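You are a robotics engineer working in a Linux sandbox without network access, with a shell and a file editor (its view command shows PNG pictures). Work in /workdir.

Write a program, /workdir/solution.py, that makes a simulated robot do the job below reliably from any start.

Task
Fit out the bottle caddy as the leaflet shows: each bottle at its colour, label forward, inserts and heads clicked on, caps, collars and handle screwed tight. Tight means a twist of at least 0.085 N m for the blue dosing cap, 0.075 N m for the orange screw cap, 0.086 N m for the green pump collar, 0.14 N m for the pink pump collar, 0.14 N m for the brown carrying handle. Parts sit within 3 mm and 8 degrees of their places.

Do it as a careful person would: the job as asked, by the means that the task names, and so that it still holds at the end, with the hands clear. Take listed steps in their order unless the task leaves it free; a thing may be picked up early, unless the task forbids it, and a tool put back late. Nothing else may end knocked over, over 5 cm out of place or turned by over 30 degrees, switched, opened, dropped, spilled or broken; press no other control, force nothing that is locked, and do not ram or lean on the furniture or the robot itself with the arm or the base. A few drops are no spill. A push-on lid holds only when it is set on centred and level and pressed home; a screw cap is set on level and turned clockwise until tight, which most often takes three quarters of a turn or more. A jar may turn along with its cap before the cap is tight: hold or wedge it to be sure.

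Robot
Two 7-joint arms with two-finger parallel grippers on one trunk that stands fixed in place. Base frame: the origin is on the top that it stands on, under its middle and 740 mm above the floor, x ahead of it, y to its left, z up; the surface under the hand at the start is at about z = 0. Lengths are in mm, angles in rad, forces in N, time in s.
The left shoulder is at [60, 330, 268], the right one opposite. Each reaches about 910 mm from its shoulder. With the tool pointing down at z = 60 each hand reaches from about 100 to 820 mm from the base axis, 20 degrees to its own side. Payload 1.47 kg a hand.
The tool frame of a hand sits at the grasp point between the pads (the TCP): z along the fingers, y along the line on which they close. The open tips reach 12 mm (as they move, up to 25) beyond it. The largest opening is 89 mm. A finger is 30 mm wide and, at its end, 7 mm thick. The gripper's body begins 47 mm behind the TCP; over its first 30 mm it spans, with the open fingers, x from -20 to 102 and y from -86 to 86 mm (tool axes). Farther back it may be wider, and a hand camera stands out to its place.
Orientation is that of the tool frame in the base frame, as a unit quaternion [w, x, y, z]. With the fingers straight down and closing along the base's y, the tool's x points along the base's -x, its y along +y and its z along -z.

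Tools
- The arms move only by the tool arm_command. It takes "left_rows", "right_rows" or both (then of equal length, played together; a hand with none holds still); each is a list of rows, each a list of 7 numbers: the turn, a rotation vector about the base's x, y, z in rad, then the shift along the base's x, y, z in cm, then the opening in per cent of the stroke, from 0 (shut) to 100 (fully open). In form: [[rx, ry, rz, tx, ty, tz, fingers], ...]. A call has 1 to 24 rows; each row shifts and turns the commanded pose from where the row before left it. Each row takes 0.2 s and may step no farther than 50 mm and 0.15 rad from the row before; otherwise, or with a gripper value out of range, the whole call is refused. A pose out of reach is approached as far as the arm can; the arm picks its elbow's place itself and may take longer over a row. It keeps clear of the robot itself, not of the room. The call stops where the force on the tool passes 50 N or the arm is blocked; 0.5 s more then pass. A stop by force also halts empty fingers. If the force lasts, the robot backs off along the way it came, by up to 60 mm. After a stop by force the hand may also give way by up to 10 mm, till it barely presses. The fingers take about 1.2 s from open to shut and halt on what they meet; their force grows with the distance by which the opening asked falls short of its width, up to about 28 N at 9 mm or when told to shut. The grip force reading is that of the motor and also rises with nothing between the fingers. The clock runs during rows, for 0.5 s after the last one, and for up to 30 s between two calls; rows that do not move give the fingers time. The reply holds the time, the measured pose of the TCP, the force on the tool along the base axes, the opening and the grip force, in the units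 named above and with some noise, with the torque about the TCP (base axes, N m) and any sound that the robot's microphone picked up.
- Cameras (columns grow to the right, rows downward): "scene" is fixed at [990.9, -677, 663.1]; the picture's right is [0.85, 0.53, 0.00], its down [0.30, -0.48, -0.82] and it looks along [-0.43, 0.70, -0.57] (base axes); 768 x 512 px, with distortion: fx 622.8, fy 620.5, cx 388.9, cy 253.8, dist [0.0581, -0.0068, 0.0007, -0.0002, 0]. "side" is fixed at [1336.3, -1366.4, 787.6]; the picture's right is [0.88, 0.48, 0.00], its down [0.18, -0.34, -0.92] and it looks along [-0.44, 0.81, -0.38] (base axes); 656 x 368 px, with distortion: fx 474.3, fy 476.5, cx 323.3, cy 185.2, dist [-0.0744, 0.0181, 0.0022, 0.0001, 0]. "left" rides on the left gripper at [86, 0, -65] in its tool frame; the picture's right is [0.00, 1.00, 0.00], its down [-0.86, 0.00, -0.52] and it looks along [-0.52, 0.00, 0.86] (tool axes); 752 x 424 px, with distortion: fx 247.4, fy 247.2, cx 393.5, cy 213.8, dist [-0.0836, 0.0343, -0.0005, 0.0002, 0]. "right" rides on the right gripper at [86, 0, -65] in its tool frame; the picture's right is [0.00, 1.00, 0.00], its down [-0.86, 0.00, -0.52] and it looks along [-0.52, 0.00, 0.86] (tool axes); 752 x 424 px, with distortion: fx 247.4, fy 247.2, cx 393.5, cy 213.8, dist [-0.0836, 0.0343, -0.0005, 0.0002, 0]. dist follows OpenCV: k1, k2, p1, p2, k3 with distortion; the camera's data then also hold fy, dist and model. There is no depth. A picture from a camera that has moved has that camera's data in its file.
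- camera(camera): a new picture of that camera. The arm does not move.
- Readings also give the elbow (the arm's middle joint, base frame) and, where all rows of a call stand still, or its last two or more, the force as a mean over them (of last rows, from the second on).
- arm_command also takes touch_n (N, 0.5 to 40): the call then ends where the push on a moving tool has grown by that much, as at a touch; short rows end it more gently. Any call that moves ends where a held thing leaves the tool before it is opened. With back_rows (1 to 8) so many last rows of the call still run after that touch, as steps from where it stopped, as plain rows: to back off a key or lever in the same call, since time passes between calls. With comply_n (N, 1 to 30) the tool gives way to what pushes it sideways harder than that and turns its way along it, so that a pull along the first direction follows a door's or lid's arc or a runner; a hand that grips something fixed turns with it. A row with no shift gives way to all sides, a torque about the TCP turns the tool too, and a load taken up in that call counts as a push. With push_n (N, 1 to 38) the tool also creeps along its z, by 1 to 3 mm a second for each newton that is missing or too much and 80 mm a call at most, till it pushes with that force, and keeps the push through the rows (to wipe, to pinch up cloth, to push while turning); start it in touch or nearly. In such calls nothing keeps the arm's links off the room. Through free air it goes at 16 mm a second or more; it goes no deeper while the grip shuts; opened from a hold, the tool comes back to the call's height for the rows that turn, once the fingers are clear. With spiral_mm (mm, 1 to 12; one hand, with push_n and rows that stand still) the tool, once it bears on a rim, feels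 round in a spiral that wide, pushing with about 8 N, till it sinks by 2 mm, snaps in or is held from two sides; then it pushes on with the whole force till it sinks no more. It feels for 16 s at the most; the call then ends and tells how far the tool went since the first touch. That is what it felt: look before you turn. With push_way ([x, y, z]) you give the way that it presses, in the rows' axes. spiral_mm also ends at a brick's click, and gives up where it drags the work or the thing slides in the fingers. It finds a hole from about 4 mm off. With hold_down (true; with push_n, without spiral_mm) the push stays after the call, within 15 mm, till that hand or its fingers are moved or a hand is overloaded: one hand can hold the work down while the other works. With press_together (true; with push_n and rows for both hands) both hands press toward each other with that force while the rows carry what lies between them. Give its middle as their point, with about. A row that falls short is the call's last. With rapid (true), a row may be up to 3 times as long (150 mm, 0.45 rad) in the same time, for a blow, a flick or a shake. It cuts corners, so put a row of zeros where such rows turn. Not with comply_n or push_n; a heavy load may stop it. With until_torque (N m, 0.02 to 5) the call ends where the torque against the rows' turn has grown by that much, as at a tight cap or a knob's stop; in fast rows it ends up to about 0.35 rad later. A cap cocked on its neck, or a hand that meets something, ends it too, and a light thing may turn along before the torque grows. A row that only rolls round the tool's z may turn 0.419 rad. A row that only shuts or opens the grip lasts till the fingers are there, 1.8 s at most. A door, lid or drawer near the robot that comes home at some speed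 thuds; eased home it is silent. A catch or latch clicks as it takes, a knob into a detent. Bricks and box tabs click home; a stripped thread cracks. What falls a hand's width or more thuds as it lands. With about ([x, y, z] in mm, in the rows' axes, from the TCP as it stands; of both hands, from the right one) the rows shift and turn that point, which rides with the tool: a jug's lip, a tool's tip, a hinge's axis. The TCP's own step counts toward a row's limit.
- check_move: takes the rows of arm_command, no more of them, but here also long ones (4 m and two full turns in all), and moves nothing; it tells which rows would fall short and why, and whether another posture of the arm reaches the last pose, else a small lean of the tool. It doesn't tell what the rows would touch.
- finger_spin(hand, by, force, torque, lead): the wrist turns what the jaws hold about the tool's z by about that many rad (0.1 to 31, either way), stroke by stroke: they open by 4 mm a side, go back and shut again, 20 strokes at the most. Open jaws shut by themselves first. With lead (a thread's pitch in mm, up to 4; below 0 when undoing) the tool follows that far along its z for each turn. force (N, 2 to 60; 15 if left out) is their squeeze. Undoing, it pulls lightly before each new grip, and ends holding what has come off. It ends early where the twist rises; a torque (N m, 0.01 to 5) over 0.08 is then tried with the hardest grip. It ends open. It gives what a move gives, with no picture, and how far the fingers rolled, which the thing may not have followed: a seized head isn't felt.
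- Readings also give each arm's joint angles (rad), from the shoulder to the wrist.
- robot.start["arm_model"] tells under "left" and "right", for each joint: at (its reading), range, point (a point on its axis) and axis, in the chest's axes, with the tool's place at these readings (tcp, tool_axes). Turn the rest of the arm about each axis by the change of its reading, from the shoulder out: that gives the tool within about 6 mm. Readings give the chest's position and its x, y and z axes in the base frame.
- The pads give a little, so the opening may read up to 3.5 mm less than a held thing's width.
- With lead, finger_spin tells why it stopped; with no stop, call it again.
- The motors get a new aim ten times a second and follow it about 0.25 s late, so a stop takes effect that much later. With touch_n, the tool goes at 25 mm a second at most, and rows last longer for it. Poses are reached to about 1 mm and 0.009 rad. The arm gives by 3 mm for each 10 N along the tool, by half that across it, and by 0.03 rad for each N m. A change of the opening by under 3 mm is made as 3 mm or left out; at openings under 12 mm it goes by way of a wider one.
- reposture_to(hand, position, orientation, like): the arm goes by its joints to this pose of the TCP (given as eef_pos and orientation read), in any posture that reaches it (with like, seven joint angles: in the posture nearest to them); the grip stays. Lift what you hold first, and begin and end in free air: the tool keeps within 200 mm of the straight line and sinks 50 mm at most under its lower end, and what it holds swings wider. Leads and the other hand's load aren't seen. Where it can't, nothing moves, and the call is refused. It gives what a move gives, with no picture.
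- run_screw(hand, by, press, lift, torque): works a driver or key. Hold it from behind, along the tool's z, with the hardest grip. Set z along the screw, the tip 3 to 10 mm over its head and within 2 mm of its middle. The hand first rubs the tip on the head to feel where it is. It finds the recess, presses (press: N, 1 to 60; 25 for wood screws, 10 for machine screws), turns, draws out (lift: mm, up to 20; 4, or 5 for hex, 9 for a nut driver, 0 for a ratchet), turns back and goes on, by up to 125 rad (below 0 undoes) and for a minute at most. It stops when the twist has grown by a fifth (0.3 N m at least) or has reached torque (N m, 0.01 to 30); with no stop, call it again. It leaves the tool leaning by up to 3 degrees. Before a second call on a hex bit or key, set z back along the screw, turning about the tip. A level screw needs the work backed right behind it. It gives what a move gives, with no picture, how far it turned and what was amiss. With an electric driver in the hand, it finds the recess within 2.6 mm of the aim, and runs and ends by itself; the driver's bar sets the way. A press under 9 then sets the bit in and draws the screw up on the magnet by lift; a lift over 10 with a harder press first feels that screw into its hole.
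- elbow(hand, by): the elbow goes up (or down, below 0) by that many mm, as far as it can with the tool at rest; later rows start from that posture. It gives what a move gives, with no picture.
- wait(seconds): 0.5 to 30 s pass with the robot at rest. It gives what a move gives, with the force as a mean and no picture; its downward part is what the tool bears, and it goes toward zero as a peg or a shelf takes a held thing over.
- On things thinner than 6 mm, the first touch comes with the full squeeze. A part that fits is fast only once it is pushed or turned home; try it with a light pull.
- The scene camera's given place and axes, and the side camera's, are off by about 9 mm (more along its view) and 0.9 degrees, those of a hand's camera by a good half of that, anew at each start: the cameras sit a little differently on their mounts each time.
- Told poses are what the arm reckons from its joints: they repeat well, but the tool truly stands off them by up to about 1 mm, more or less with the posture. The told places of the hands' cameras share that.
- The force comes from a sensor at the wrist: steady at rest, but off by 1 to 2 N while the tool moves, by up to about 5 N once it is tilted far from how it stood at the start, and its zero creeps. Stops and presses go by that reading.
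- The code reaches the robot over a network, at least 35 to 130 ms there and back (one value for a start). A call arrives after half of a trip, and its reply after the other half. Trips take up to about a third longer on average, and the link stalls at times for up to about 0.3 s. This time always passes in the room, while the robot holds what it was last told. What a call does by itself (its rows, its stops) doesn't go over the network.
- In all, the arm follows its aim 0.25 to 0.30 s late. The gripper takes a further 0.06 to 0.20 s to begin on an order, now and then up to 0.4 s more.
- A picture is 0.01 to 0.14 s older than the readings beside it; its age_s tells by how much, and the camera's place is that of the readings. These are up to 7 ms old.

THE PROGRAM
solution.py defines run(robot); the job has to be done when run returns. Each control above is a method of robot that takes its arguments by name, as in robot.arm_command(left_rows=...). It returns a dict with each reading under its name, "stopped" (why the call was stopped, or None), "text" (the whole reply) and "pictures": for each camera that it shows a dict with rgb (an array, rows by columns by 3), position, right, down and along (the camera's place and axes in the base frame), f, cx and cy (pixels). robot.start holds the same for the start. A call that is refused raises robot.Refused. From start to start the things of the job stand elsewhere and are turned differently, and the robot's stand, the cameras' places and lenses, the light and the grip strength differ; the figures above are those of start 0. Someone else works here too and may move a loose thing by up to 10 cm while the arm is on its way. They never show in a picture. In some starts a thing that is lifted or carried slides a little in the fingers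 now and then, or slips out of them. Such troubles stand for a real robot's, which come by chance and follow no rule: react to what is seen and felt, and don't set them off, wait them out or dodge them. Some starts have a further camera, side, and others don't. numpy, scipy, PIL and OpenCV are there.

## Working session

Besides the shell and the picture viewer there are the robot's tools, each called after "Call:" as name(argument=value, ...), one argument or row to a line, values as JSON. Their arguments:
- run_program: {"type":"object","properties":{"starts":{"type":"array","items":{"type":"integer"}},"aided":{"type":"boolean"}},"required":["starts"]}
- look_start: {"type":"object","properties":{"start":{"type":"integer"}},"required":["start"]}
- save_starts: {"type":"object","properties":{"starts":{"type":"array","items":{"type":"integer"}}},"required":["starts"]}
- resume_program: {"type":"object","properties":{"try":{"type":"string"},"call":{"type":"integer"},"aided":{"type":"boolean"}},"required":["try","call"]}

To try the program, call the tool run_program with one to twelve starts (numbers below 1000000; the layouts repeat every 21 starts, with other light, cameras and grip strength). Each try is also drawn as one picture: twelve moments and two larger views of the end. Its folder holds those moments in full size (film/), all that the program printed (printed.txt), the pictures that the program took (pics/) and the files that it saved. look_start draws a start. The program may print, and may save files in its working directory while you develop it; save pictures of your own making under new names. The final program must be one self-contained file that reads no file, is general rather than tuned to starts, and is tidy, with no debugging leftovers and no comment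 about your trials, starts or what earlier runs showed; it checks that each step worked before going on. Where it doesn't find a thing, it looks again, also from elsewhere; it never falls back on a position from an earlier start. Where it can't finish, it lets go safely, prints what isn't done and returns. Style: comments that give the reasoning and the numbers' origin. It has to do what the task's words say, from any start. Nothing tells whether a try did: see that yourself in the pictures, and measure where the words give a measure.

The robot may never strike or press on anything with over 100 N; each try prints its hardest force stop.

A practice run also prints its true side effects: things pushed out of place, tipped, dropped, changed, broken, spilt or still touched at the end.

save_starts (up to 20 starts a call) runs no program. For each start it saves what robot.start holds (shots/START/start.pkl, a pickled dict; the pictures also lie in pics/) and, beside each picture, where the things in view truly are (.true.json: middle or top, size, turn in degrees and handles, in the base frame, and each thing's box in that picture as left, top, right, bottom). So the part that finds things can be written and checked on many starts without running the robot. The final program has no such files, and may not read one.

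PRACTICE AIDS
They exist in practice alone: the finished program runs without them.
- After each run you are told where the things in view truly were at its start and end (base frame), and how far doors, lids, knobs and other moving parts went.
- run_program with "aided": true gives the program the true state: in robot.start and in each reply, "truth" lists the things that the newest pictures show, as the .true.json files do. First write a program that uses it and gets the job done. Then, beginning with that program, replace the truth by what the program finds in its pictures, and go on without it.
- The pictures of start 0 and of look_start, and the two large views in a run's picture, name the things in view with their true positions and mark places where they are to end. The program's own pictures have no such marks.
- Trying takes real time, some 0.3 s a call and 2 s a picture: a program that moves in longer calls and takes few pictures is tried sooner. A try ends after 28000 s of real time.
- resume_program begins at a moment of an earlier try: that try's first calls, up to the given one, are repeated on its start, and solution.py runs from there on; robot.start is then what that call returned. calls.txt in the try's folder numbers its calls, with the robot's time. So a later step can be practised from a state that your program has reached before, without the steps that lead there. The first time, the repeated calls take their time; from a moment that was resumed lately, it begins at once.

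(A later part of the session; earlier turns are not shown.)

```bash
cd /workdir; cat dev/src/20_vision.py dev/src/22_search.py dev/src/26_parts.py
```

```text
# ---------------------------------------------------------------------------------------------
# Seeing
# ---------------------------------------------------------------------------------------------

# Hue (degrees, with half width) and the saturation at which each colour family sets in.
HUES = {BLUE: (215, 25, 0.12), GREEN: (128, 26, 0.14), PINK: (333, 32, 0.08), WARM: (28, 20, 0.2)}
FOUND = 0.3    # agreement from which a fit counts; right fits give 0.4 to 0.8, empty places under 0.2


def families(colours):
    """For white-balanced colours, how well (0 to 1) each fits each family, along a new last axis."""
    hsv = cv2.cvtColor(np.ascontiguousarray(colours, np.float32).reshape(-1, 1, 3), cv2.COLOR_RGB2HSV)
    hue, saturation, value = np.moveaxis(hsv.reshape(colours.shape), -1, 0)
    fits = [smoothstep(-np.abs((hue - middle + 180) % 360 - 180), -width - 4, -width + 4)
            * smoothstep(saturation, least, least + 0.1) for middle, width, least in HUES.values()]
    plain = smoothstep(-saturation, -0.35, -0.2)
    return np.stack(fits + [plain * smoothstep(value, 0.25, 0.4), plain, np.ones_like(hue)], axis=-1)


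class View:
    """A hand camera's picture, with the tool's pose when it was taken."""

    def __init__(self, picture, hand, tool):
        self.hand, self.tool, self.rgb = hand, tool, picture["rgb"]
        self.focal = np.array([picture["f"], picture["fy"]])
        self.centre = np.array([picture["cx"], picture["cy"]])
        self.lens = picture["dist"]
        self.gripper = Thing("gripper", gripper_shape(round(hand.opening)), tool)
        self.load = hand.hold and Thing("load", hand.load.shape, tool @ hand.hold)

    @property
    def pose(self):
        return self.tool @ self.hand.mount

    def project(self, points):
        """Pixels of the points, and whether each lies within the picture."""
        x, y, z = np.moveaxis(self.pose.inverse()(points), -1, 0)
        ahead = z > 0.45 * np.hypot(x, y)      # farther out the lens model folds back
        x, y = x / np.where(ahead, z, 1e3), y / np.where(ahead, z, 1e3)
        k1, k2, p1, p2, k3 = self.lens
        r2 = x * x + y * y
        radial = 1 + r2 * (k1 + r2 * (k2 + r2 * k3))
        pixels = np.stack([x * radial + 2 * p1 * x * y + p2 * (r2 + 2 * x * x),
                           y * radial + 2 * p2 * x * y + p1 * (r2 + 2 * y * y)], axis=-1) * self.focal + self.centre
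        size = np.array(self.rgb.shape[1::-1])
        return pixels, ahead & (pixels > 2).all(axis=-1) & (pixels < size - 3).all(axis=-1)

    def colours(self, pixels):
        channels = [ndimage.map_coordinates(self.rgb[..., k], [pixels[..., 1], pixels[..., 0]], np.float32, 1, "nearest")
                    for k in range(3)]
        return self.balanced(np.stack(channels, axis=-1))

    def balanced(self, rgb):
        """White-balanced colours; all channels end at one ceiling, so that glare stays white."""
        return np.minimum(rgb * (self.hand.balance / 255).astype(np.float32), np.float32(self.hand.balance.min()))

    def families(self):
        """Each pixel's fit to the families, for searching: white means lighter than its surroundings
        here, and grey the board's dark grey."""
        fits = families(self.balanced(self.rgb))
        value = self.rgb.min(axis=2)
        fits[..., WHITE] *= smoothstep(value / (cv2.medianBlur(value, 61) + 1.0), 1.08, 1.3)
        fits[..., GREY] *= 1 - value / np.percentile(value, 80)
        fits[..., PRINT] = smoothstep(cv2.morphologyEx(cv2.blur(value, (3, 3)), cv2.MORPH_GRADIENT, np.ones((5, 5))), 8, 20)
        return fits

    def unhidden(self):
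        """Which pixels the gripper leaves free."""
        mask = np.ones(self.rgb.shape[:2], np.uint8)
        for piece in self.gripper.shape.pieces:
            pixels, seen = self.project(self.tool(piece.edges[:, :3]))
            if seen.any():
                cv2.fillConvexPoly(mask, cv2.convexHull(pixels[seen].astype(np.int32)), 0)
        return cv2.erode(mask, np.ones((9, 9), np.uint8))

    def cast(self, points, things):
        """Depth and colour of what is met first on the way to each point: thing, gripper or load."""
        eye = self.pose.p
        rays = (points - eye) / np.linalg.norm(points - eye, axis=1, keepdims=True)
        depth, colour = np.full(len(points), np.inf), np.full(len(points), -1)
        for thing in {self.gripper, self.load, *things} - {None}:
            reach, shade = thing.shape.cast(thing.pose.inverse()(eye), rays @ thing.pose.R)
            depth, colour = np.minimum(depth, reach), np.where(reach < depth, shade, colour)
        return depth, colour

    def profiles(self, points, along, across, reach):
        """Colours across edges, every half pixel; with the offsets in pixels and the pixels per mm."""
        pixels = self.project(points)[0]
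        normal = (self.project(points + 0.1 * along)[0] - pixels) @ [[0, 1], [-1, 0]]
        normal /= np.linalg.norm(normal, axis=1, keepdims=True) + 1e-12
        scale = ((self.project(points + 0.1 * across)[0] - pixels) * normal).sum(axis=1) * 10
        normal, scale = normal * np.sign(scale)[:, None], np.abs(scale)
        steps = 2 * int(np.clip(reach * np.median(scale), 2, 25)) + 4
        offsets = np.arange(-steps, steps + 1) / 2
        return self.colours(pixels[:, None] + offsets[:, None] * normal[:, None]), offsets[4:-4], scale


def best_edges(colours, gate, offsets, spread):
    """For each profile the offset of the best edge, near ones preferred, and its clarity (0 to 1).
    The lens blurs light, not the stored values, so edges are placed with the gamma undone."""
    step, rise = (np.linalg.norm(values[:, 6:-2] - values[:, 2:-6], axis=2) for values in (colours, colours ** 2.2))
    step /= 0.5 + np.linalg.norm(colours[:, 4:-4], axis=2)
    peaks = np.zeros(rise.shape)
    peaks[:, 1:-1] = gate[:, 1:-1] * (rise[:, 1:-1] >= rise[:, :-2]) * (rise[:, 1:-1] > rise[:, 2:])
    merit = peaks * np.sqrt(step) * np.exp(-0.5 * (offsets / spread[:, None]) ** 2)
    rows, best = np.arange(len(rise)), np.clip(merit.argmax(axis=1), 1, len(offsets) - 2)
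    before, peak, after = (rise[rows, best + k] for k in (-1, 0, 1))
    fine = np.clip(0.25 * (after - before) / np.maximum(2 * peak - before - after, 1e-6), -0.25, 0.25)
    return offsets[best] + fine, peaks[rows, best] * smoothstep(step[rows, best], 0.03, 0.12)


class Edges:
    """A thing's edges as one view should show them, and how far off (mm) the picture has them."""

    def __init__(self, view, thing, others, reach):
        pose, table = thing.pose, thing.shape.edges
        sight = table[:, :3] - pose.inverse()(view.pose.p)
        faces = table[:, 6:9], table[:, 9:12]
        front = [(normal * sight).sum(axis=1) < 0 for normal in faces]
        outline = front[0] != front[1]
        keep = outline | (front[0] & ((faces[0] * faces[1]).sum(axis=1) < 0.5))    # or a sharp crease
        keep[keep] = view.project(pose(table[keep, :3]))[1]
        table, sight, outline = table[keep], sight[keep], outline[keep]
        across = np.cross(table[:, 3:6], sight)
        seen_length = table[:, 12] * np.linalg.norm(across, axis=1) / np.linalg.norm(sight, axis=1)
        across /= np.linalg.norm(across, axis=1, keepdims=True) + 1e-12
        across *= np.where((across * (table[:, 6:9] + table[:, 9:12])).sum(axis=1) < 0, -1, 1)[:, None]
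        points, across, colour = pose(table[:, :3]), across @ pose.R.T, table[:, 13].astype(int)
        # An edge counts where nothing hides it and its inner side shows its own colour.
        depth, shade = (values.reshape(3, -1) for values in view.cast(
            np.vstack([points + gap * across for gap in (0.2, -0.3, 1.2)]), [thing, *others]))
        distance = np.linalg.norm(sight, axis=1)
        keep = (depth[0] > distance - 1.2) & (shade[1] == colour) & (depth[2] > distance - 8)
        self.points, self.across, self.local = points[keep], across[keep], table[keep]
        self.points += self.across * self.local[:, 14:]
        self.offset = self.clarity = self.weight = self.error = np.zeros(0)
        if not keep.any():
            return
        colour, outline, beyond = colour[keep], outline[keep], shade[2, keep]
        colours, offsets, scale = view.profiles(self.points, self.local[:, 3:6] @ pose.R.T, self.across, reach)
        own = np.take_along_axis(families(colours), colour[:, None, None], axis=2)[..., 0]
        # Inside an edge the colour must be the piece's own. Outside it should be another, unless the
        # thing goes on there; an opening must be darker than its rim.
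        distinct = outline & (beyond != colour) & (colour != HOLE)
        gate = own[:, :-8] * np.where((distinct & (colour < WHITE))[:, None], 1 - 0.85 * own[:, 8:], 1.0)
        gate *= np.where((colour == HOLE)[:, None], (colours[:, 6:-2] - colours[:, 2:-6]).sum(axis=2) > 0, 1.0)
        found, self.clarity = best_edges(colours, gate, offsets, np.maximum(0.7 * reach * scale, 1.2))
        self.offset = found / scale
        self.error = np.hypot(0.35 / scale, 0.15)     # a third of a pixel, and the model's own error
        self.weight = seen_length[keep] * np.where(distinct | (colour == HOLE), 1.0, 0.25)

    def weights(self, reach):
        """Least-squares weights. Neighbours share their errors, so 25 mm of edge count as one
        measurement and a whole view as 12 at most; offsets beyond the reach are outliers."""
        share = self.weight * self.clarity / max(25.0, self.weight.sum() / 12)
        return share / self.error ** 2 / (1 + (self.offset / np.maximum(0.6 * reach, 1.5 * self.error)) ** 2) ** 2


def slopes(points, across, about):
    """How a shift and a turn about a point move edge points across their edges."""
    return np.hstack([across, np.cross(points - about, across)])


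def fit(thing, views, others, leeway, reaches=(8, 6, 4, 3, 2, 1.5, 1), axes=np.eye(3), pivot=None):
    """Moves the thing so that its edges meet those in the views. leeway is how far it may be off:
    three shifts and three turns along the given axes, about a pivot in it (else its middle).
    Returns its agreement with the views."""
    frame = np.kron(np.eye(2), axes)
    prior = frame @ np.diag(1 / np.square(leeway)) @ frame.T
    start, pivot = thing.pose, thing.shape.middle if pivot is None else pivot
    for reach in reaches:
        moved = np.r_[thing.pose(pivot) - start(pivot), rotvec(thing.pose.R @ start.R.T)]
        matrix, pull = prior.copy(), -prior @ moved
        for view in views:
            edges = Edges(view, thing, others, reach)
            J = slopes(edges.points, edges.across, thing.pose(pivot))
            weighted = J.T * edges.weights(reach)
            matrix, pull = matrix + weighted @ J, pull + weighted @ edges.offset
        change = np.linalg.solve(matrix, pull)
        thing.pose = thing.pose.turned(change[3:], thing.pose(pivot)).shifted(change[:3])
    return agreement(thing, views, others)


def tally(thing, views, others):
    """How much of the thing's edges the pictures show within about a millimetre, and how much
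    they should show; the sharper a view, the more it counts."""
    found = expected = 0.0
    for view in views:
        edges = Edges(view, thing, others, 1.5)
        weight = edges.weight / edges.error
        found += (weight * edges.clarity * np.exp(-0.5 * edges.offset ** 2 / (0.5 + edges.error ** 2))).sum()
        expected += weight.sum()
    return found, expected


def agreement(thing, views, others):
    """The share of the thing's visible edges that are found. For a thing that is hardly in view
    it stays at FOUND: that is neither proof nor disproof."""
    found, expected = tally(thing, views, others)
    return (found + 16 * FOUND) / (expected + 16)


def support(thing, views, others):
    """Like agreement, but it grows with each edge that the thing's pose accounts for."""
    found, expected = tally(thing, views, others)
    return found - FOUND * expected
class Evidence:
    """For each cell of a box, how far the views agree that a colour family shows in its direction.

    Inside a thing all views agree, around it only some, so its shape stands out."""

    CELL = 4.0

    def __init__(self, views, low, high):
        self.low = np.array(low, float)
        self.size = np.ceil((np.array(high) - self.low) / self.CELL).astype(int)
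        self.fits = np.zeros((PRINT + 1, *self.size), np.float32)
        total = np.full(self.size, 0.15, np.float32)     # what few or far views show counts less
        layer = np.indices((*self.size[:2], 1)).reshape(3, -1).T * self.CELL + self.low
        for view in views:
            fits, free = view.families(), view.unhidden()
            for k in range(self.size[2]):
                points = layer + k * self.CELL * Z
                pixels, seen = view.project(points)
                columns, rows = np.where(seen[:, None], pixels + 0.5, 0).astype(int).T
                weight = seen * free[rows, columns] / (0.5 + ((points - view.pose.p) ** 2).sum(axis=1) / 300 ** 2)
                self.fits[..., k] += (fits[rows, columns].T * weight).reshape(-1, *self.size[:2])
                total[..., k] += weight.reshape(self.size[:2])
        self.fits /= total
        self.fits **= 2

    def cells(self, points):
        return np.clip(np.rint((points - self.low) / self.CELL).astype(int), 0, self.size - 1)

    def explain(self, thing):
        """Wipes out what a thing that has been found accounts for."""
        cells = self.cells(thing.pose(thing.shape.lattice(3, margin=5)))
        self.fits[:GREY, cells[:, 0], cells[:, 1], cells[:, 2]] = 0

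    def rectangle(self, shape, colour, foot, yaws):
        """The pose of a box that stands at a known height: where the level of its top has the
        colour just inside its border and not just outside."""
        plan = self.fits[colour, :, :, self.cells(Z * (foot + shape.pieces[0].corners[:, 2].max() - 2))[2]]
        span = math.ceil(shape.radius / self.CELL) + 3
        grid = (np.indices((2 * span + 1, 2 * span + 1, 1)).reshape(3, -1).T - [span, span, 0]) * self.CELL
        found = []
        for yaw in yaws:
            outside = (np.abs(grid @ turn(Z * yaw)) - shape.high)[:, :2].max(axis=1)
            kernel = (-outside * np.exp(-(outside / 7) ** 2)).reshape(2 * span + 1, -1).astype(np.float32)
            scores = cv2.filter2D(plan, -1, kernel, borderType=cv2.BORDER_REPLICATE)
            cell = np.unravel_index(scores.argmax(), scores.shape)
            found.append((scores.max(), yaw, *(np.array(cell) * self.CELL + self.low[:2])))
        _, yaw, x, y = max(found)
        return Pose(turn(Z * yaw), [x, y, foot])

    def leaflets(self, limit):
        """Likely poses of the leaflet, with its foot behind that x: lines along its border, none outside."""
        def border(gap):
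            return np.array([(gap, y, 2) for y in np.linspace(-210, 210, 25)] + [
                (-up / math.sqrt(3), side * (210 + gap), up + 2) for side in (-1, 1) for up in np.linspace(0, 120, 13)])

        origins = np.array(list(itertools.product(np.arange(220, limit, 4), np.arange(-200, 200, 4), [0])))
        found = []
        for yaw in np.arange(-0.3, 0.3, 0.015):
            on, outside = (self.fits[PRINT][tuple(self.cells(origins[:, None] + border(gap) @ turn(Z * yaw).T).T)]
                           for gap in (0, 12))
            scores = (np.sqrt(on) - np.sqrt(outside)).mean(axis=0)
            found.append((scores.max(), yaw, scores.argmax()))
        return [Pose(turn(Z * yaw), origins[best]) for _, yaw, best in sorted(found)[-4:]]

    def candidates(self, shape, attitudes, board, raised, count):
        """The best distinct poses of a shape that rests on the board or the table, or is raised
        above them by so much at the most."""
        inside, around = shape.lattice(2), shape.lattice(3, margin=9)
        around = around[shape.distance(around) > 4]
        inside, around = (points[np.random.default_rng(0).permutation(len(points))[:200]] for points in (inside, around))
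        colours = np.array([piece.colour for piece in shape.solids])[
            np.argmin([piece.distance(inside) for piece in shape.solids], axis=0)]
        main = np.bincount(colours).argmax()
        anchor = inside[np.argmin(shape.distance(inside) + 1e3 * (colours != main))]
        seeds = np.argwhere(self.fits[main] > 0.12) * self.CELL + self.low
        lowest_floor, highest_floor = (BOARD_TOP * board.covers(seeds, way * shape.radius) for way in (-1, 1))
        found = []
        for R in attitudes:
            lowest = (shape.corners @ R.T)[:, 2].min()
            origins = seeds - R @ anchor
            origins = origins[(origins[:, 2] + lowest > lowest_floor - 2.5) & (origins[:, 2] + lowest < highest_floor + raised + 2.5)]
            if len(origins):
                above = around[(around @ R.T)[:, 2] > lowest + 2]
                a, b = (np.moveaxis(self.cells(origins[:, None] + points @ R.T), -1, 0) for points in (inside, above))
                scores = self.fits[colours, a[0], a[1], a[2]].mean(axis=1) - self.fits[main, b[0], b[1], b[2]].mean(axis=1)
                for _ in range(3):
                    best = origins[scores.argmax()]
                    found.append((scores.max(), Pose(R, best)))
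                    scores[np.linalg.norm(origins - best, axis=1) < 25] = -1
        chosen, ends = [], [shape.middle * 0, shape.middle * 2]
        for score, pose in sorted(found, key=lambda pair: -pair[0]):
            if len(chosen) < count and all(np.abs(pose(ends) - other(ends)).max() > 4 + 0.2 * shape.height for _, other in chosen):
                chosen.append((score, pose))
        return chosen
# For each kind of part: how high on it the finger tips go in a grip from above, and the stretch of
# it that is gripped from the side. Then three heights of its foot over the board, which follow from
# the parts' sizes: where it would catch on its seat's rim, below which it has entered, and home.
Kind = collections.namedtuple("Kind", "tips waist rim entered home")
KINDS = {"bottle": Kind(52, (40, 70), CADDY_TOP, 30, POCKET_FLOOR),
         "insert": Kind(11.5, (0, 10), NECK_TOP, 104, 100),
         "cap": Kind(8, (2, 27), 110, 104, 95.3),
         "pump": Kind(91.5, (88, 90), 44, 39, 20.5),
         "collar": Kind(3, (1, 17), 110.5, 105.5, 95),
         "head": Kind(3, (1, 17), 130.5, 131.5, 122),
         "handle": Kind(128, (70, 110), STUD_TOP, 47.8, 37)}
# The twists (N m) that the task calls tight.
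TIGHT = {"blue cap": 0.085, "orange cap": 0.075, "green collar": 0.086, "pink collar": 0.14, "brown handle": 0.14}


class Part(Thing):
    """A loose part. lying lists the tilts at which it may rest, in degrees."""

    def __init__(self, name, shape, colour, lying):
        super().__init__(name, shape)
        self.kind, self.colour, self.lying = name.split()[-1], colour, lying
        self.sizes = KINDS[self.kind]
        self.has_front = self.kind in ("bottle", "head")
        self.squat = bool(shape.height < 35)
        self.lift = {"pump": 150, "bottle": 130, "handle": 110}.get(self.kind, 70)     # from its seat to clear air
        self.last_place = None      # where it was last seen or held
        self.clicked = False        # whether it has been heard to snap home

    def refit(self, views, others, standing=True, reaches=(6, 4, 3, 2, 1.5, 1)):
        """Fits it from where it is thought to be, and returns its agreement. What is nearly upright
        rests flat on its foot or flange; only the handle may lean on its peg."""
        flat_foot = standing and self.kind != "handle" and self.pose.tilt < 0.14
        if flat_foot:
            self.pose = self.pose.turned(rotvec(swing(self.pose.axis, Z)), self.middle)
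        lean = 0.002 if flat_foot else 0.1
        return fit(self, views, others, [5, 5, 1.5 if standing else 4, lean, lean, 0.2 if self.has_front else 0.002], reaches)

    def seems_gone(self, views, others):
        """Whether the near views show other colours where they should show the part's."""
        points = self.pose(self.shape.lattice(4))
        shown = [0.7] * 12      # a part that is hardly in view stays where it was
        for view in best_views(views, self.middle, 4):
            pixels, inside = view.project(points)
            depth, colour = view.cast(points, [self])
            inside &= depth < np.minimum(400, view.cast(points, others)[0])
            inside[inside] = view.unhidden()[tuple(pixels[inside, ::-1].astype(int).T)]
            if inside.any():
                colours = view.colours(pixels[inside])
                glare = smoothstep(colours.max(axis=1), 0.7, 0.85)
                shown += list(np.maximum(glare, families(colours)[np.arange(len(colours)), colour[inside]]))
        return np.mean(shown) < 0.55      # a part in its place gives 0.8 or more

    def attitudes(self, tilt):
        """Its attitudes at one tilt, so closely spaced that no point is over 4 mm from one of them."""
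        if tilt % 180 == 0:
            sides = np.arange(0, PI / 2, PI / 12) if self.kind == "bottle" else [0.0]
        else:
            sides = np.linspace(0, 2 * PI, math.ceil(PI * self.shape.radius / 4), endpoint=False)
        return [turn(Z * side) @ turn(Y * math.radians(tilt)) for side in sides]

    def search(self, evidence, views, board, others, guesses=()):
        """Fits the guesses and the best candidates to the pictures, keeps the best of them and
        tells how well that fits. What has been lost may rest at any tilt, and on the caddy too."""
        lost = self.pose is None and self.last_place is not None
        tilts = {0, *self.lying, *range(30, (181 if self.squat else 91) * lost, 30)}
        raised = CADDY_TOP if lost else 6 * (self.kind == "pump")
        # A label or nozzle may face anywhere, so the body is found first.
        body = Thing(self.name, Shape(*self.shape.pieces[:-1]) if self.has_front else self.shape)
        candidates = [candidate for tilt in tilts for candidate in evidence.candidates(body.shape, self.attitudes(tilt), board, raised, 3)]
        best = max((score for score, _ in candidates), default=0)
        results = []
        for body.pose in [*guesses, *(pose for score, pose in candidates if score > 0.75 * best)]:
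            near = best_views(views, body.middle, 8)
            fit(body, near, others, [6, 6, 3, 0.2, 0.2, 0.2], (8, 6, 4, 3))
            fit(body, near, others, [3, 3, 3, 0.2, 0.2, 0.2], (3, 2, 1.5, 1))
            results.append((support(body, near, others), body.pose))
        if not results:
            return 0.0
        found = max(results, key=lambda result: result[0])[1]
        # A squat part has much the same outline from both ends, and a bottle at all turns.
        near, ends = best_views(views, found(body.shape.middle), 8), []
        variants = [found.turned(PI * found.R[:, 0], found(body.shape.middle))] * self.squat
        for body.pose in [found, *variants, *[found.spun(PI / 6), found.spun(-PI / 6)] * (self.kind == "bottle")]:
            fit(body, near, others, [3, 3, 3, 0.2, 0.2, 0.2], (4, 3, 2))
            self.pose = body.pose
            self.find_front(near, others)
            score = fit(self, near, others, [3, 3, 3, 0.2, 0.2, 0.2], (3, 2, 1.5, 1))
            ends.append((support(self, near, others) * (1 + 0.1 * self.pose.axis[2]), score, self.pose))
        _, score, self.pose = max(ends, key=lambda end: end[0])
        return score

    def find_front(self, views, others, trust=0.0):
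        """Turns a bottle or a head about its axis so that the pictures show its label's or nozzle's
        colour and edges. Its present turn gets the trust as a head start; tells if it has lost."""
        if not self.has_front:
            return False
        piece = self.shape.pieces[-1]
        mark = Thing("mark", self.shape.with_edges(piece.edges))
        inner = piece.corners.mean(axis=0) + 0.6 * (piece.corners - piece.corners.mean(axis=0))
        angles = np.linspace(0, 2 * PI, 4 if self.kind == "bottle" else 48, endpoint=False)
        scores = trust * (angles == 0)
        for k, angle in enumerate(angles):
            mark.pose = self.pose.spun(angle)
            scores[k] += support(mark, views, others) / 100
            for view in views:
                pixels, inside = view.project(mark.pose(inner))
                inside &= view.cast(mark.pose(inner), [mark, *others])[1] == piece.colour
                fits = families(view.colours(pixels))
                # Each point counts for or against, so a side that no view shows wins if no other does.
                scores[k] += (fits[:, piece.colour] * (1 - fits[:, self.colour]) - 0.4)[inside].sum() / len(inner)
        self.pose = self.pose.spun(angles[scores.argmax()])
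        return scores.argmax() > 0


def best_views(views, point, count):
    """The nearest views that have the point in the picture."""
    seeing = [view for view in views if view.project(point)[1]]
    return sorted(seeing, key=lambda view: norm(view.pose.p - point))[:count]


def make_parts():
    """All parts, the large ones first: each one found is ruled out for those that follow."""
    small = (30, 60, 90)
    return {part.name: part for part in [
        Part("blue bottle", bottle_shape(BLUE, 25), BLUE, [90]),
        Part("green bottle", bottle_shape(GREEN, 17), GREEN, [90]),
        Part("orange bottle", bottle_shape(WARM, 20), WARM, [90]),
        Part("pink bottle", bottle_shape(PINK, 29), PINK, [90]),
        Part("brown handle", HANDLE, WARM, [85]),
        Part("blue cap", cap_shape(BLUE, 36.7, 31), BLUE, [90]),
        Part("orange cap", cap_shape(WARM, 31.7, 28), WARM, [90]),
        Part("pink collar", collar_shape(PINK, 40.8), PINK, small),
        Part("green collar", collar_shape(GREEN, 28.8), GREEN, small),
        Part("pink pump", pump_shape(PINK, 29), PINK, [80]),
        Part("green pump", pump_shape(GREEN, 17), GREEN, [85]),
        Part("pink head", head_shape(PINK, 26, 12), PINK, small),
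        Part("green head", head_shape(GREEN, 16, 3), GREEN, small),
        Part("blue insert", insert_shape(BLUE, 25, 21, 15.6, 13.5, 10), BLUE, small),
        Part("orange insert", insert_shape(WARM, 20, 18, 11.4, 9, 4), WARM, small)]}
```

```bash
cd /workdir; cat dev/src/40_world.py dev/src/10_shapes.py
```

```text
# ---------------------------------------------------------------------------------------------
# The table
# ---------------------------------------------------------------------------------------------

# Corners of the space that is searched: all that the hands reach, up to the handle's height.
SEARCHED = np.array([[190, -540, 2], [740, 540, 170]])


class Terrain:
    """How high the things stand over each spot of the table, to keep clear of them."""

    CELL, LOW, SIZE = 2.0, np.array([-100, -900]), np.array([550, 900])
    MARGINS = (0, 2, 4, 6, 10, 14, 20)

    def __init__(self, board, things):
        self.board, self.unreachable = board, set()
        height = np.full(self.SIZE, -100, np.float32)
        for thing in things:
            for piece in thing.shape.solids:
                corners = self.cells(thing.pose(piece.corners))
                rows, columns = np.mgrid[tuple(slice(a, b + 1) for a, b in zip(corners.min(axis=0), corners.max(axis=0)))]
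                foot = np.stack([rows, columns, 0 * rows], axis=-1) * self.CELL + [*self.LOW, 0]
                gap = 0.7 - thing.pose.inverse()(foot) @ piece.planes[:, :3].T - piece.planes[:, 3]
                slope = piece.planes[:, :3] @ thing.pose.R[2]
                level = gap / np.where(np.abs(slope) < 1e-6, 1e-6, slope)
                top, bottom = level[..., slope > -1e-6].min(axis=-1), level[..., slope <= -1e-6].max(axis=-1)
                height[rows, columns] = np.maximum(height[rows, columns], np.where(top > bottom, top - 0.7, -100))
        self.heights = np.array([cv2.dilate(height, cv2.getStructuringElement(cv2.MORPH_ELLIPSE, (margin + 1,) * 2))
                                 for margin in self.MARGINS])

    def cells(self, points):
        return np.clip(np.rint((points[..., :2] - self.LOW) / self.CELL).astype(int), 0, self.SIZE - 1)

    def floor(self, points):
        return BOARD_TOP * self.board.covers(points, 2.0)

    def floor_gap(self, points):
        return (points[:, 2] - self.floor(points)).min()

    def clearance(self, points):
        """How near (up to 20 mm) the points come to any thing on their way straight up or down."""
        rows, columns = self.cells(points).T
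        above = (points[:, 2] - self.heights[:, rows, columns]).min(axis=1)
        return min(20.0, WALL - points[:, 1].max(), np.hypot(self.MARGINS, np.maximum(above, 0)).min())

    def rise(self, points, margin):
        """How far the points must go up to be that far from everything, sideways and upward."""
        rows, columns = self.cells(points).T
        tops = np.maximum(self.heights[np.searchsorted(self.MARGINS, margin), rows, columns], BOARD_TOP)
        return (tops + margin - points[:, 2]).max()

    def free_spots(self, radius):
        """The two roomiest places on each quarter of the board, well inside its border, for a thing of that radius."""
        distances, chosen = cv2.distanceTransform((self.heights[0] < 0).astype(np.uint8), cv2.DIST_L2, 5) * self.CELL, []
        for stretch in np.array_split(np.arange(-340, 341, 20), 4):
            spots = self.board.pose(list(itertools.product(range(-80, 81, 20), stretch, [BOARD_TOP])))
            room, count = distances[tuple(self.cells(spots).T)], len(chosen) + 2
            for k in np.argsort(-room):
                if (len(chosen) < count and room[k] > max(radius + 15, 0.6 * room.max())
                        and all(norm(spots[k] - spot) > 60 for spot in chosen)):
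                    chosen.append(spots[k])
        return chosen


class World:
    """What is known of the things on the table. A part has no pose while it is held or lost."""

    def __init__(self):
        self.board, self.caddy = Thing("board", BOARD), Thing("caddy", CADDY)
        self.stand, self.leaflet = Thing("stand", STAND), Thing("leaflet", LEAFLET)
        self.parts = make_parts()
        self.fitted = []        # the parts that are home, in the order of their fitting
        self.confirmed = []     # the parts that have just been searched for

    def things(self, *but):
        """What stands on the table and may hide a thing or be in the way."""
        return [thing for thing in (self.caddy, self.stand, *self.parts.values())
                if thing.pose is not None and thing not in but]

    def loose(self):
        return [part for part in self.parts.values() if part.pose is not None and part not in self.fitted]

    def terrain(self, *but):
        if self.leaflet.pose is None:      # nothing is known yet: anything may be anywhere
            return Terrain(None, [Thing("anything", Shape(block(GREY, *SEARCHED.T)), Pose())])
        # The leaflet's sides are faint and found only to within 30 mm.
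        leaflets = [Thing("leaflet", LEAFLET, self.leaflet.pose @ Pose(p=[8, y, 0])) for y in (-30, 30)]
        return Terrain(self.board, [*self.things(*but), *leaflets, Thing("peg", PEG, self.board.pose)])

    # Seats

    def stack(self, part):
        """What else has been fitted at the part's pocket, from the bottom up."""
        return [other for other in self.fitted if other.colour == part.colour
                and other is not part and "handle" not in (other.kind, part.kind)]

    def mate(self, part):
        """The thing that the part goes onto or into; a head goes on the pump, not on its collar."""
        depth = {"bottle": 0, "insert": 1, "pump": 1}.get(part.kind, 2)
        return [self.caddy, *self.stack(part)[:depth]][-1]

    def seat(self, part):
        """The part's pose when it is home."""
        seat = self.caddy.pose @ Pose(p=[0, 0 if part.kind == "handle" else POCKETS[part.colour], part.sizes.home])
        mate = self.mate(part)
        if mate is not self.caddy:
            seat.p[:2] = mate.pose(Z * mate.shape.height)[:2]
        return seat

    def misfit(self, part):
        """How far the part is from home: sideways, upward, leaning and, if that matters, turned."""
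        pose = self.seat(part).inverse() @ part.pose
        datum = Z * part.sizes.tips if part.kind == "pump" else part.shape.middle     # where it shows
        offset = pose(datum) - datum
        return norm(offset[:2]), offset[2], pose.tilt, heading(pose.R[:, 0]) * part.has_front

    def has_entered(self, part):
        """Whether the part is in or on its seat and only has to be turned or pushed home."""
        aside, above, lean, turned = self.misfit(part)
        return (aside < 3.5 and above < part.sizes.entered - part.sizes.home and lean < 0.17
                and (part.kind != "bottle" or abs(turned) < 0.4))

    # Looking again

    def refit_caddy(self, views):
        """Fits the caddy from where it is thought to be; what is on it goes along."""
        before = self.caddy.pose
        if fit(self.caddy, views, self.things(self.caddy), [4, 4, 0.01, 1e-4, 1e-4, 0.03], (6, 4, 3, 2, 1)) < FOUND:
            self.caddy.pose = before
            return False
        for part in self.fitted:
            part.pose = self.caddy.pose @ before.inverse() @ part.pose
        return True

    def refit_bottle(self, bottle, views):
        """Fits a bottle within its play in the pocket; what is on it goes along."""
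        before = bottle.pose.p
        score = fit(bottle, views, self.things(bottle), [1.5, 1.5, 0.01, 1e-4, 1e-4, 0.08], (3, 2, 1.5, 1))
        for part in self.stack(bottle):
            part.pose = part.pose.shifted(bottle.pose.p - before)
        return score

    def refit(self, part, views, standing=True):
        """Fits a part from where it is thought to be, or else marks it as lost."""
        part.last_place = part.middle
        if part.refit(views, self.things(part), standing) < FOUND:
            part.pose = None
            raise Trouble(f"the {part.name} is not where it was")

    def refit_seat(self, part, views):
        if not self.refit_caddy(views):
            raise Trouble("the caddy is not where it was")
        bottle, mate = next(iter(self.stack(part)), None), self.mate(part)
        if bottle and self.refit_bottle(bottle, views) < FOUND:
            raise Trouble(f"the {bottle.name} is not seen in its place")
        if mate not in (self.caddy, bottle):
            fit(mate, views, self.things(mate), [1, 1, 0.01, 1e-4, 1e-4, 1e-4], (2, 1.5, 1, 1))

    # Searching

    def read_survey(self, views):
        """Calibrates the cameras and finds everything in pictures of the whole table."""
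        for hand in {view.hand for view in views}:
            balance_white(hand, [view for view in views if view.hand is hand])
        calibrate(views, [], (2, 1, 1))
        evidence = Evidence(views, *SEARCHED)
        self.board.pose = evidence.rectangle(BOARD, GREY, 0, np.arange(-0.3, 0.3, 0.01))
        self.search_box(self.caddy, WARM, evidence, views)
        calibrate(views, [self.board, self.caddy], (6, 4, 3, 2, 1, 1))
        if min(agreement(thing, views, self.things(thing)) for thing in (self.board, self.caddy)) <= FOUND:
            raise Trouble("the caddy and its board were not found")
        self.search_box(self.stand, WHITE, evidence, views)
        self.best_of(self.leaflet, evidence.leaflets(self.board.pose.p[0] - 150), views, (8, 5, 3))
        self.search(self.parts.values(), evidence, views)

    def review(self, views, box, held):
        """Checks the things in the views, and searches the box for those that are lost."""
        evidence = Evidence(views, *box)
        before = self.caddy.pose
        if not self.refit_caddy(views):
            if self.search_box(self.caddy, WARM, evidence, views) <= FOUND:
                self.caddy.pose = before
            for part in self.fitted:
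                part.pose = self.caddy.pose @ before.inverse() @ part.pose
        for part in self.loose():
            if part.seems_gone(views, self.things(part)):
                part.last_place, part.pose = part.middle, None
        self.confirmed = self.lost(held)
        self.search(self.confirmed, evidence, views)

    def lost(self, held):
        return [part for part in self.parts.values() if part.pose is None and part not in held]

    def best_of(self, thing, poses, views, reaches):
        """Fits a thing that stands flat from each of the poses, and keeps the best."""
        results = []
        for thing.pose in poses:
            results.append((fit(thing, views, self.things(thing), [8, 8, 0.01, 1e-4, 1e-4, 0.1], reaches), thing.pose))
        score, thing.pose = max(results, key=lambda result: result[0])
        return score

    def search_box(self, thing, colour, evidence, views):
        pose = evidence.rectangle(thing.shape, colour, BOARD_TOP, np.arange(0, PI, 0.025))
        return self.best_of(thing, [pose, pose.turned(Z * PI)], views, (6, 4, 3, 2, 1))

    def search(self, parts, evidence, views):
        """Looks for the parts in what the known things leave of the evidence."""
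        for thing in self.things(*parts):
            evidence.explain(thing)
        for part in parts:
            guesses = [] if part.pose is None else [part.pose]
            if part.kind == "pump" and part.last_place is None:
                guesses.append(self.stand.pose @ Pose(p=STAND_SEATS[part.colour]))
            if part.last_place is not None and norm(flat(part.last_place - self.seat(part).p)) < 50:
                guesses += [self.seat(part).shifted(Z * up) for up in (0, part.sizes.rim - part.sizes.home)]
            others = self.things(part)
            if part.search(evidence, views, self.board, others, guesses) <= FOUND + 0.01 or part.seems_gone(views, others):
                part.pose = None
            else:
                part.last_place = part.middle
                evidence.explain(part)
# ---------------------------------------------------------------------------------------------
# Shapes
# ---------------------------------------------------------------------------------------------

# Colour families. WARM is orange, wood and brown alike; HOLE is only darker than its rim.
BLUE, GREEN, PINK, WARM, WHITE, GREY, HOLE = range(7)
PRINT = HOLE    # in searching, where openings play no part, the last place is for printed lines


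class Piece:
    """A convex solid of one colour, with points along its edges."""

    def __init__(self, corners, colour):
        hull = ConvexHull(np.array(corners, float))
        self.colour, self.corners = colour, hull.points[hull.vertices]
        self.solid = hull.volume > 0.1 * hull.area
        self.planes = np.unique(hull.equations.round(6), axis=0)
        rows = []
        for face, neighbours in enumerate(hull.neighbors):
            for k, other in enumerate(neighbours):
                normals = hull.equations[[face, other], :3]
                if other > face and norm(normals[0] - normals[1]) > 1e-5:
                    a, b = hull.points[np.delete(hull.simplices[face], k)]
                    count = math.ceil(norm(b - a) / 6)
                    rows += [[*(a + (b - a) * (i + 0.5) / count), *unit(b - a), *normals.ravel(),
                              norm(b - a) / count, colour, 0] for i in range(count)]
        self.edges = np.array(rows)    # point, direction, both faces' normals, length, colour, known offset

    def distance(self, points):
        return (points @ self.planes[:, :3].T + self.planes[:, 3]).max(axis=1)


class Shape:
    """A union of pieces. A part's origin is the middle of its foot; z runs up, x to its front."""

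    def __init__(self, *pieces):
        self.pieces, self.solids = pieces, [piece for piece in pieces if piece.solid]
        self.corners = np.vstack([piece.corners for piece in pieces])
        self.edges = np.vstack([piece.edges for piece in pieces])
        self.points = np.vstack([self.corners, self.edges[:, :3]])
        self.low, self.high = self.corners.min(axis=0), self.corners.max(axis=0)
        self.height = self.high[2]
        self.middle = np.array([0, 0, (self.low[2] + self.high[2]) / 2])
        self.radius = np.linalg.norm(self.corners - self.middle, axis=1).max()

    def with_edges(self, edges):
        """The same solid, but looked for by these edges alone."""
        shape = copy.copy(self)
        shape.edges = edges
        return shape

    def distance(self, points):
        """About how far the points lie outside; negative inside."""
        return np.min([piece.distance(points) for piece in self.solids], axis=0)

    def lattice(self, step, margin=0.0):
        """Points of a lattice in the shape, or within the margin of it."""
        counts = np.ceil((self.high - self.low + 2 * margin) / step).astype(int)
        points = (np.indices(counts).reshape(3, -1).T - (counts - 1) / 2) * step + (self.low + self.high) / 2
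        return points[self.distance(points) < margin]

    def cast(self, eye, rays):
        """How far along each ray the shape is met (inf if never), and its colour there."""
        depth, colour = np.full(len(rays), np.inf), np.full(len(rays), -1)
        near = np.flatnonzero(np.linalg.norm(np.cross(rays, self.middle - eye), axis=1) < self.radius)
        for piece in self.pieces if len(near) else ():
            slope = rays[near] @ piece.planes[:, :3].T
            reach = -(piece.planes[:, :3] @ eye + piece.planes[:, 3]) / np.where(slope == 0, 1e-12, slope)
            enter = np.where(slope < 0, reach, -np.inf).max(axis=1)
            hit = (enter < np.where(slope >= 0, reach, np.inf).min(axis=1)) & (enter > 0) & (enter < depth[near])
            depth[near[hit]], colour[near[hit]] = enter[hit], piece.colour
        return depth, colour


def ring(diameter, z, side=0.0):
    """A circle; or, given a side, a square of that side with corners rounded to the diameter."""
    angles = (np.arange(24) + 0.5) * PI / 12
    points = np.column_stack([np.cos(angles), np.sin(angles)])
    points = points * diameter / 2 * 1.005 + np.sign(points) * max(0.0, side - diameter) / 2
    return np.column_stack([points, np.full(24, z)])


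def lathe(colour, *profile):
    """A piece from its (diameter, height) or (corner diameter, height, side) sections."""
    return Piece(np.vstack([ring(*section) for section in profile]), colour)


def block(colour, xs, ys, zs):
    return Piece(list(itertools.product(xs, ys, zs)), colour)


def patch(colour, outline, facing):
    """A label, tag or opening: a very flat pyramid, so that only its border is an edge."""
    outline = np.array(outline, float) + 0.05 * facing
    return Piece(np.vstack([outline, outline.mean(axis=0) + 0.1 * facing]), colour)


def rectangle(colour, xs, ys, zs, facing):
    return patch(colour, list(itertools.product(xs, ys, zs)), facing)


def nozzle(diameter, z, start, end):
    return Piece(np.vstack([ring(diameter, x) @ turn(Y * PI / 2).T + z * Z for x in (start, end)]), WHITE)


# The parts' sizes were measured in the hand cameras' pictures and between the fingers.
def bottle_shape(colour, bore):
    return Shape(lathe(colour, (20, 0, 44), (20, 78.5, 44), (20, 84, bore + 3)),
                 lathe(colour, (bore + 4, 84), (bore + 4, 98), (bore + 3, 100)),
                 patch(HOLE, ring(bore, 100), Z),
                 rectangle(GREY, [22.1], (-15.5, 15.5), (36.5, 70.5), X))     # the label, which may be in shade


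def insert_shape(colour, bore, height, base, tip, hole):
    return Shape(lathe(colour, (bore - 0.8, 0), (bore - 0.8, 8)),
                 lathe(colour, (bore + 4.5, 8), (bore + 4.5, 10)),
                 lathe(colour, (base, 10), (tip, height)),
                 patch(HOLE, ring(hole, height), Z))


def drum(colour, diameter, height):
    return lathe(colour, (diameter, 0), (diameter - 0.6, height - 0.6))    # the top edge is broken


def cap_shape(colour, diameter, height, *more):
    return Shape(drum(colour, diameter, height), patch(HOLE, ring(diameter - 5.7, 0), -Z), *more)


def collar_shape(colour, diameter):
    return cap_shape(colour, diameter, 18, patch(HOLE, ring(14, 17.4), Z))


def pump_shape(colour, bore):
    return Shape(lathe(WHITE, (4.5, 0), (4.5, 58)),
                 lathe(WHITE, (7, 58), (bore - 1, 66), (bore - 1, 88)),
                 lathe(colour, (bore + 5, 88), (bore + 5, 90)),
                 lathe(WHITE, (13, 90), (13, 100)),
                 lathe(WHITE, (6, 100), (6, 110)))


def head_shape(colour, diameter, spout):
    return Shape(drum(colour, diameter, 18), patch(HOLE, ring(7.5, 0), -Z), nozzle(6, 12, diameter / 2 - 1, diameter / 2 + spout))


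HANDLE = Shape(lathe(WARM, (22, 0), (22, 10), (16, 14)), lathe(WARM, (16, 14), (16, 118)),
               lathe(WARM, (16, 118), (34, 130), (34, 146), (24, 152)))

# The caddy's pockets: colour and place along it. Its origin lies on the board, x toward the tags.
POCKETS = {BLUE: -120.0, GREEN: -50.0, WARM: 50.0, PINK: 120.0}
CADDY_TOP, POCKET_FLOOR, STUD_TOP, NECK_TOP = 36.0, 8.0, 50.0, 108.0
CADDY = Shape(block(WARM, (-35, 35), (-155, 155), (0, CADDY_TOP)),
              lathe(WHITE, (6, CADDY_TOP), (6, STUD_TOP)),
              *[piece for colour, y in POCKETS.items() for piece in (
                  rectangle(HOLE, (-23, 23), (y - 23, y + 23), [CADDY_TOP], Z),
                  rectangle(colour, (25, 33), (y - 20, y + 20), [CADDY_TOP], Z),
                  rectangle(colour, [35], (y - 20, y + 20), (12, 30), X))])
# The pumps' stand: a plate with a narrow and a wide tube, and where a pump in each has its foot.
STAND_SEATS = {GREEN: (0, -42.5, 8), PINK: (0, 42.5, 8)}
STAND = Shape(block(GREY, (-28, 28), (-70, 70), (0, 4)),
              *[Piece(np.vstack([ring(width, 4), ring(width, 94)]) + flat(STAND_SEATS[colour]), GREY)
                for colour, width in ((GREEN, 21), (PINK, 34))])
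# The leaflet is an A3 sheet that leans back at 60 degrees; its origin is the middle of its foot.
LEAFLET = Shape(Piece([(x - 148.5 * up, y, 257 * up + 1) for x in (-2, 0) for y in (-210, 210) for up in (0, 1)], WHITE))
BOARD_TOP = 8.0
BOARD = Shape(block(GREY, (-159.3, 159.3), (-389, 389), (0, BOARD_TOP)))
PEG = Shape(block(GREY, (80, 90), (90, 100), (0, 24)))     # room for the handle's peg, in the board's frame


@functools.cache
def gripper_shape(opening):
    """The gripper in its tool frame at an opening (in whole mm), as the cameras show it."""
    half, tip = opening / 2, tip_reach(opening)
    elbow_y, elbow_z = np.interp(opening, [0, 44, 89], [49, 67, 86]), np.interp(opening, [0, 44, 89], [-40, -50, -66])
    pieces = [block(GREY, (-20, 30), (-52, 52), (-62, -47)), block(GREY, (-38, 38), (-52, 52), (-150, -62)),
              block(GREY, (-58, -35), (-16, 16), (-118, -78))]
    for side in (-1, 1):
        link = [(half + 5, tip - 40), (half + 15, tip - 39), (elbow_y, elbow_z), (elbow_y, elbow_z - 12), (30, -70), (20, -47)]
        pieces += [block(GREY, (-15, 15), (side * half, side * (half + 7)), (tip - 10, tip)),
                   block(GREY, (-15, 15), (side * half, side * (half + 10)), (tip - 41, tip - 9)),
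                   Piece([(x, side * y, z) for x in (-19, 19) for y, z in link], GREY)]
    return Shape(*pieces)


@functools.cache
def gripper_points(opening):
    """Points all over the gripper, its camera and the wrist, to judge clearances by."""
    shape = Shape(*gripper_shape(opening).pieces, block(GREY, (66, 114), (-16, 16), (-104, -56)),
                  block(GREY, (30, 70), (-16, 16), (-135, -85)), lathe(GREY, (84, -260), (84, -150)))
    inside = shape.lattice(9)
    return np.vstack([shape.corners, shape.edges[::2, :3], inside[shape.distance(inside) > -9]])


class Thing:
    """A shape at a pose."""

    def __init__(self, name, shape, pose=None):
        self.name, self.shape, self.pose = name, shape, pose

    @property
    def middle(self):
        return self.pose(self.shape.middle)

    def distance(self, points):
        return self.shape.distance(self.pose.inverse()(points))

    def covers(self, points, margin=0.0):
        """Whether the points lie above or below this flat-lying box, or within a margin of it."""
        return (np.abs(self.pose.inverse()(points)) - self.shape.high)[..., :2].max(axis=-1) < margin
```

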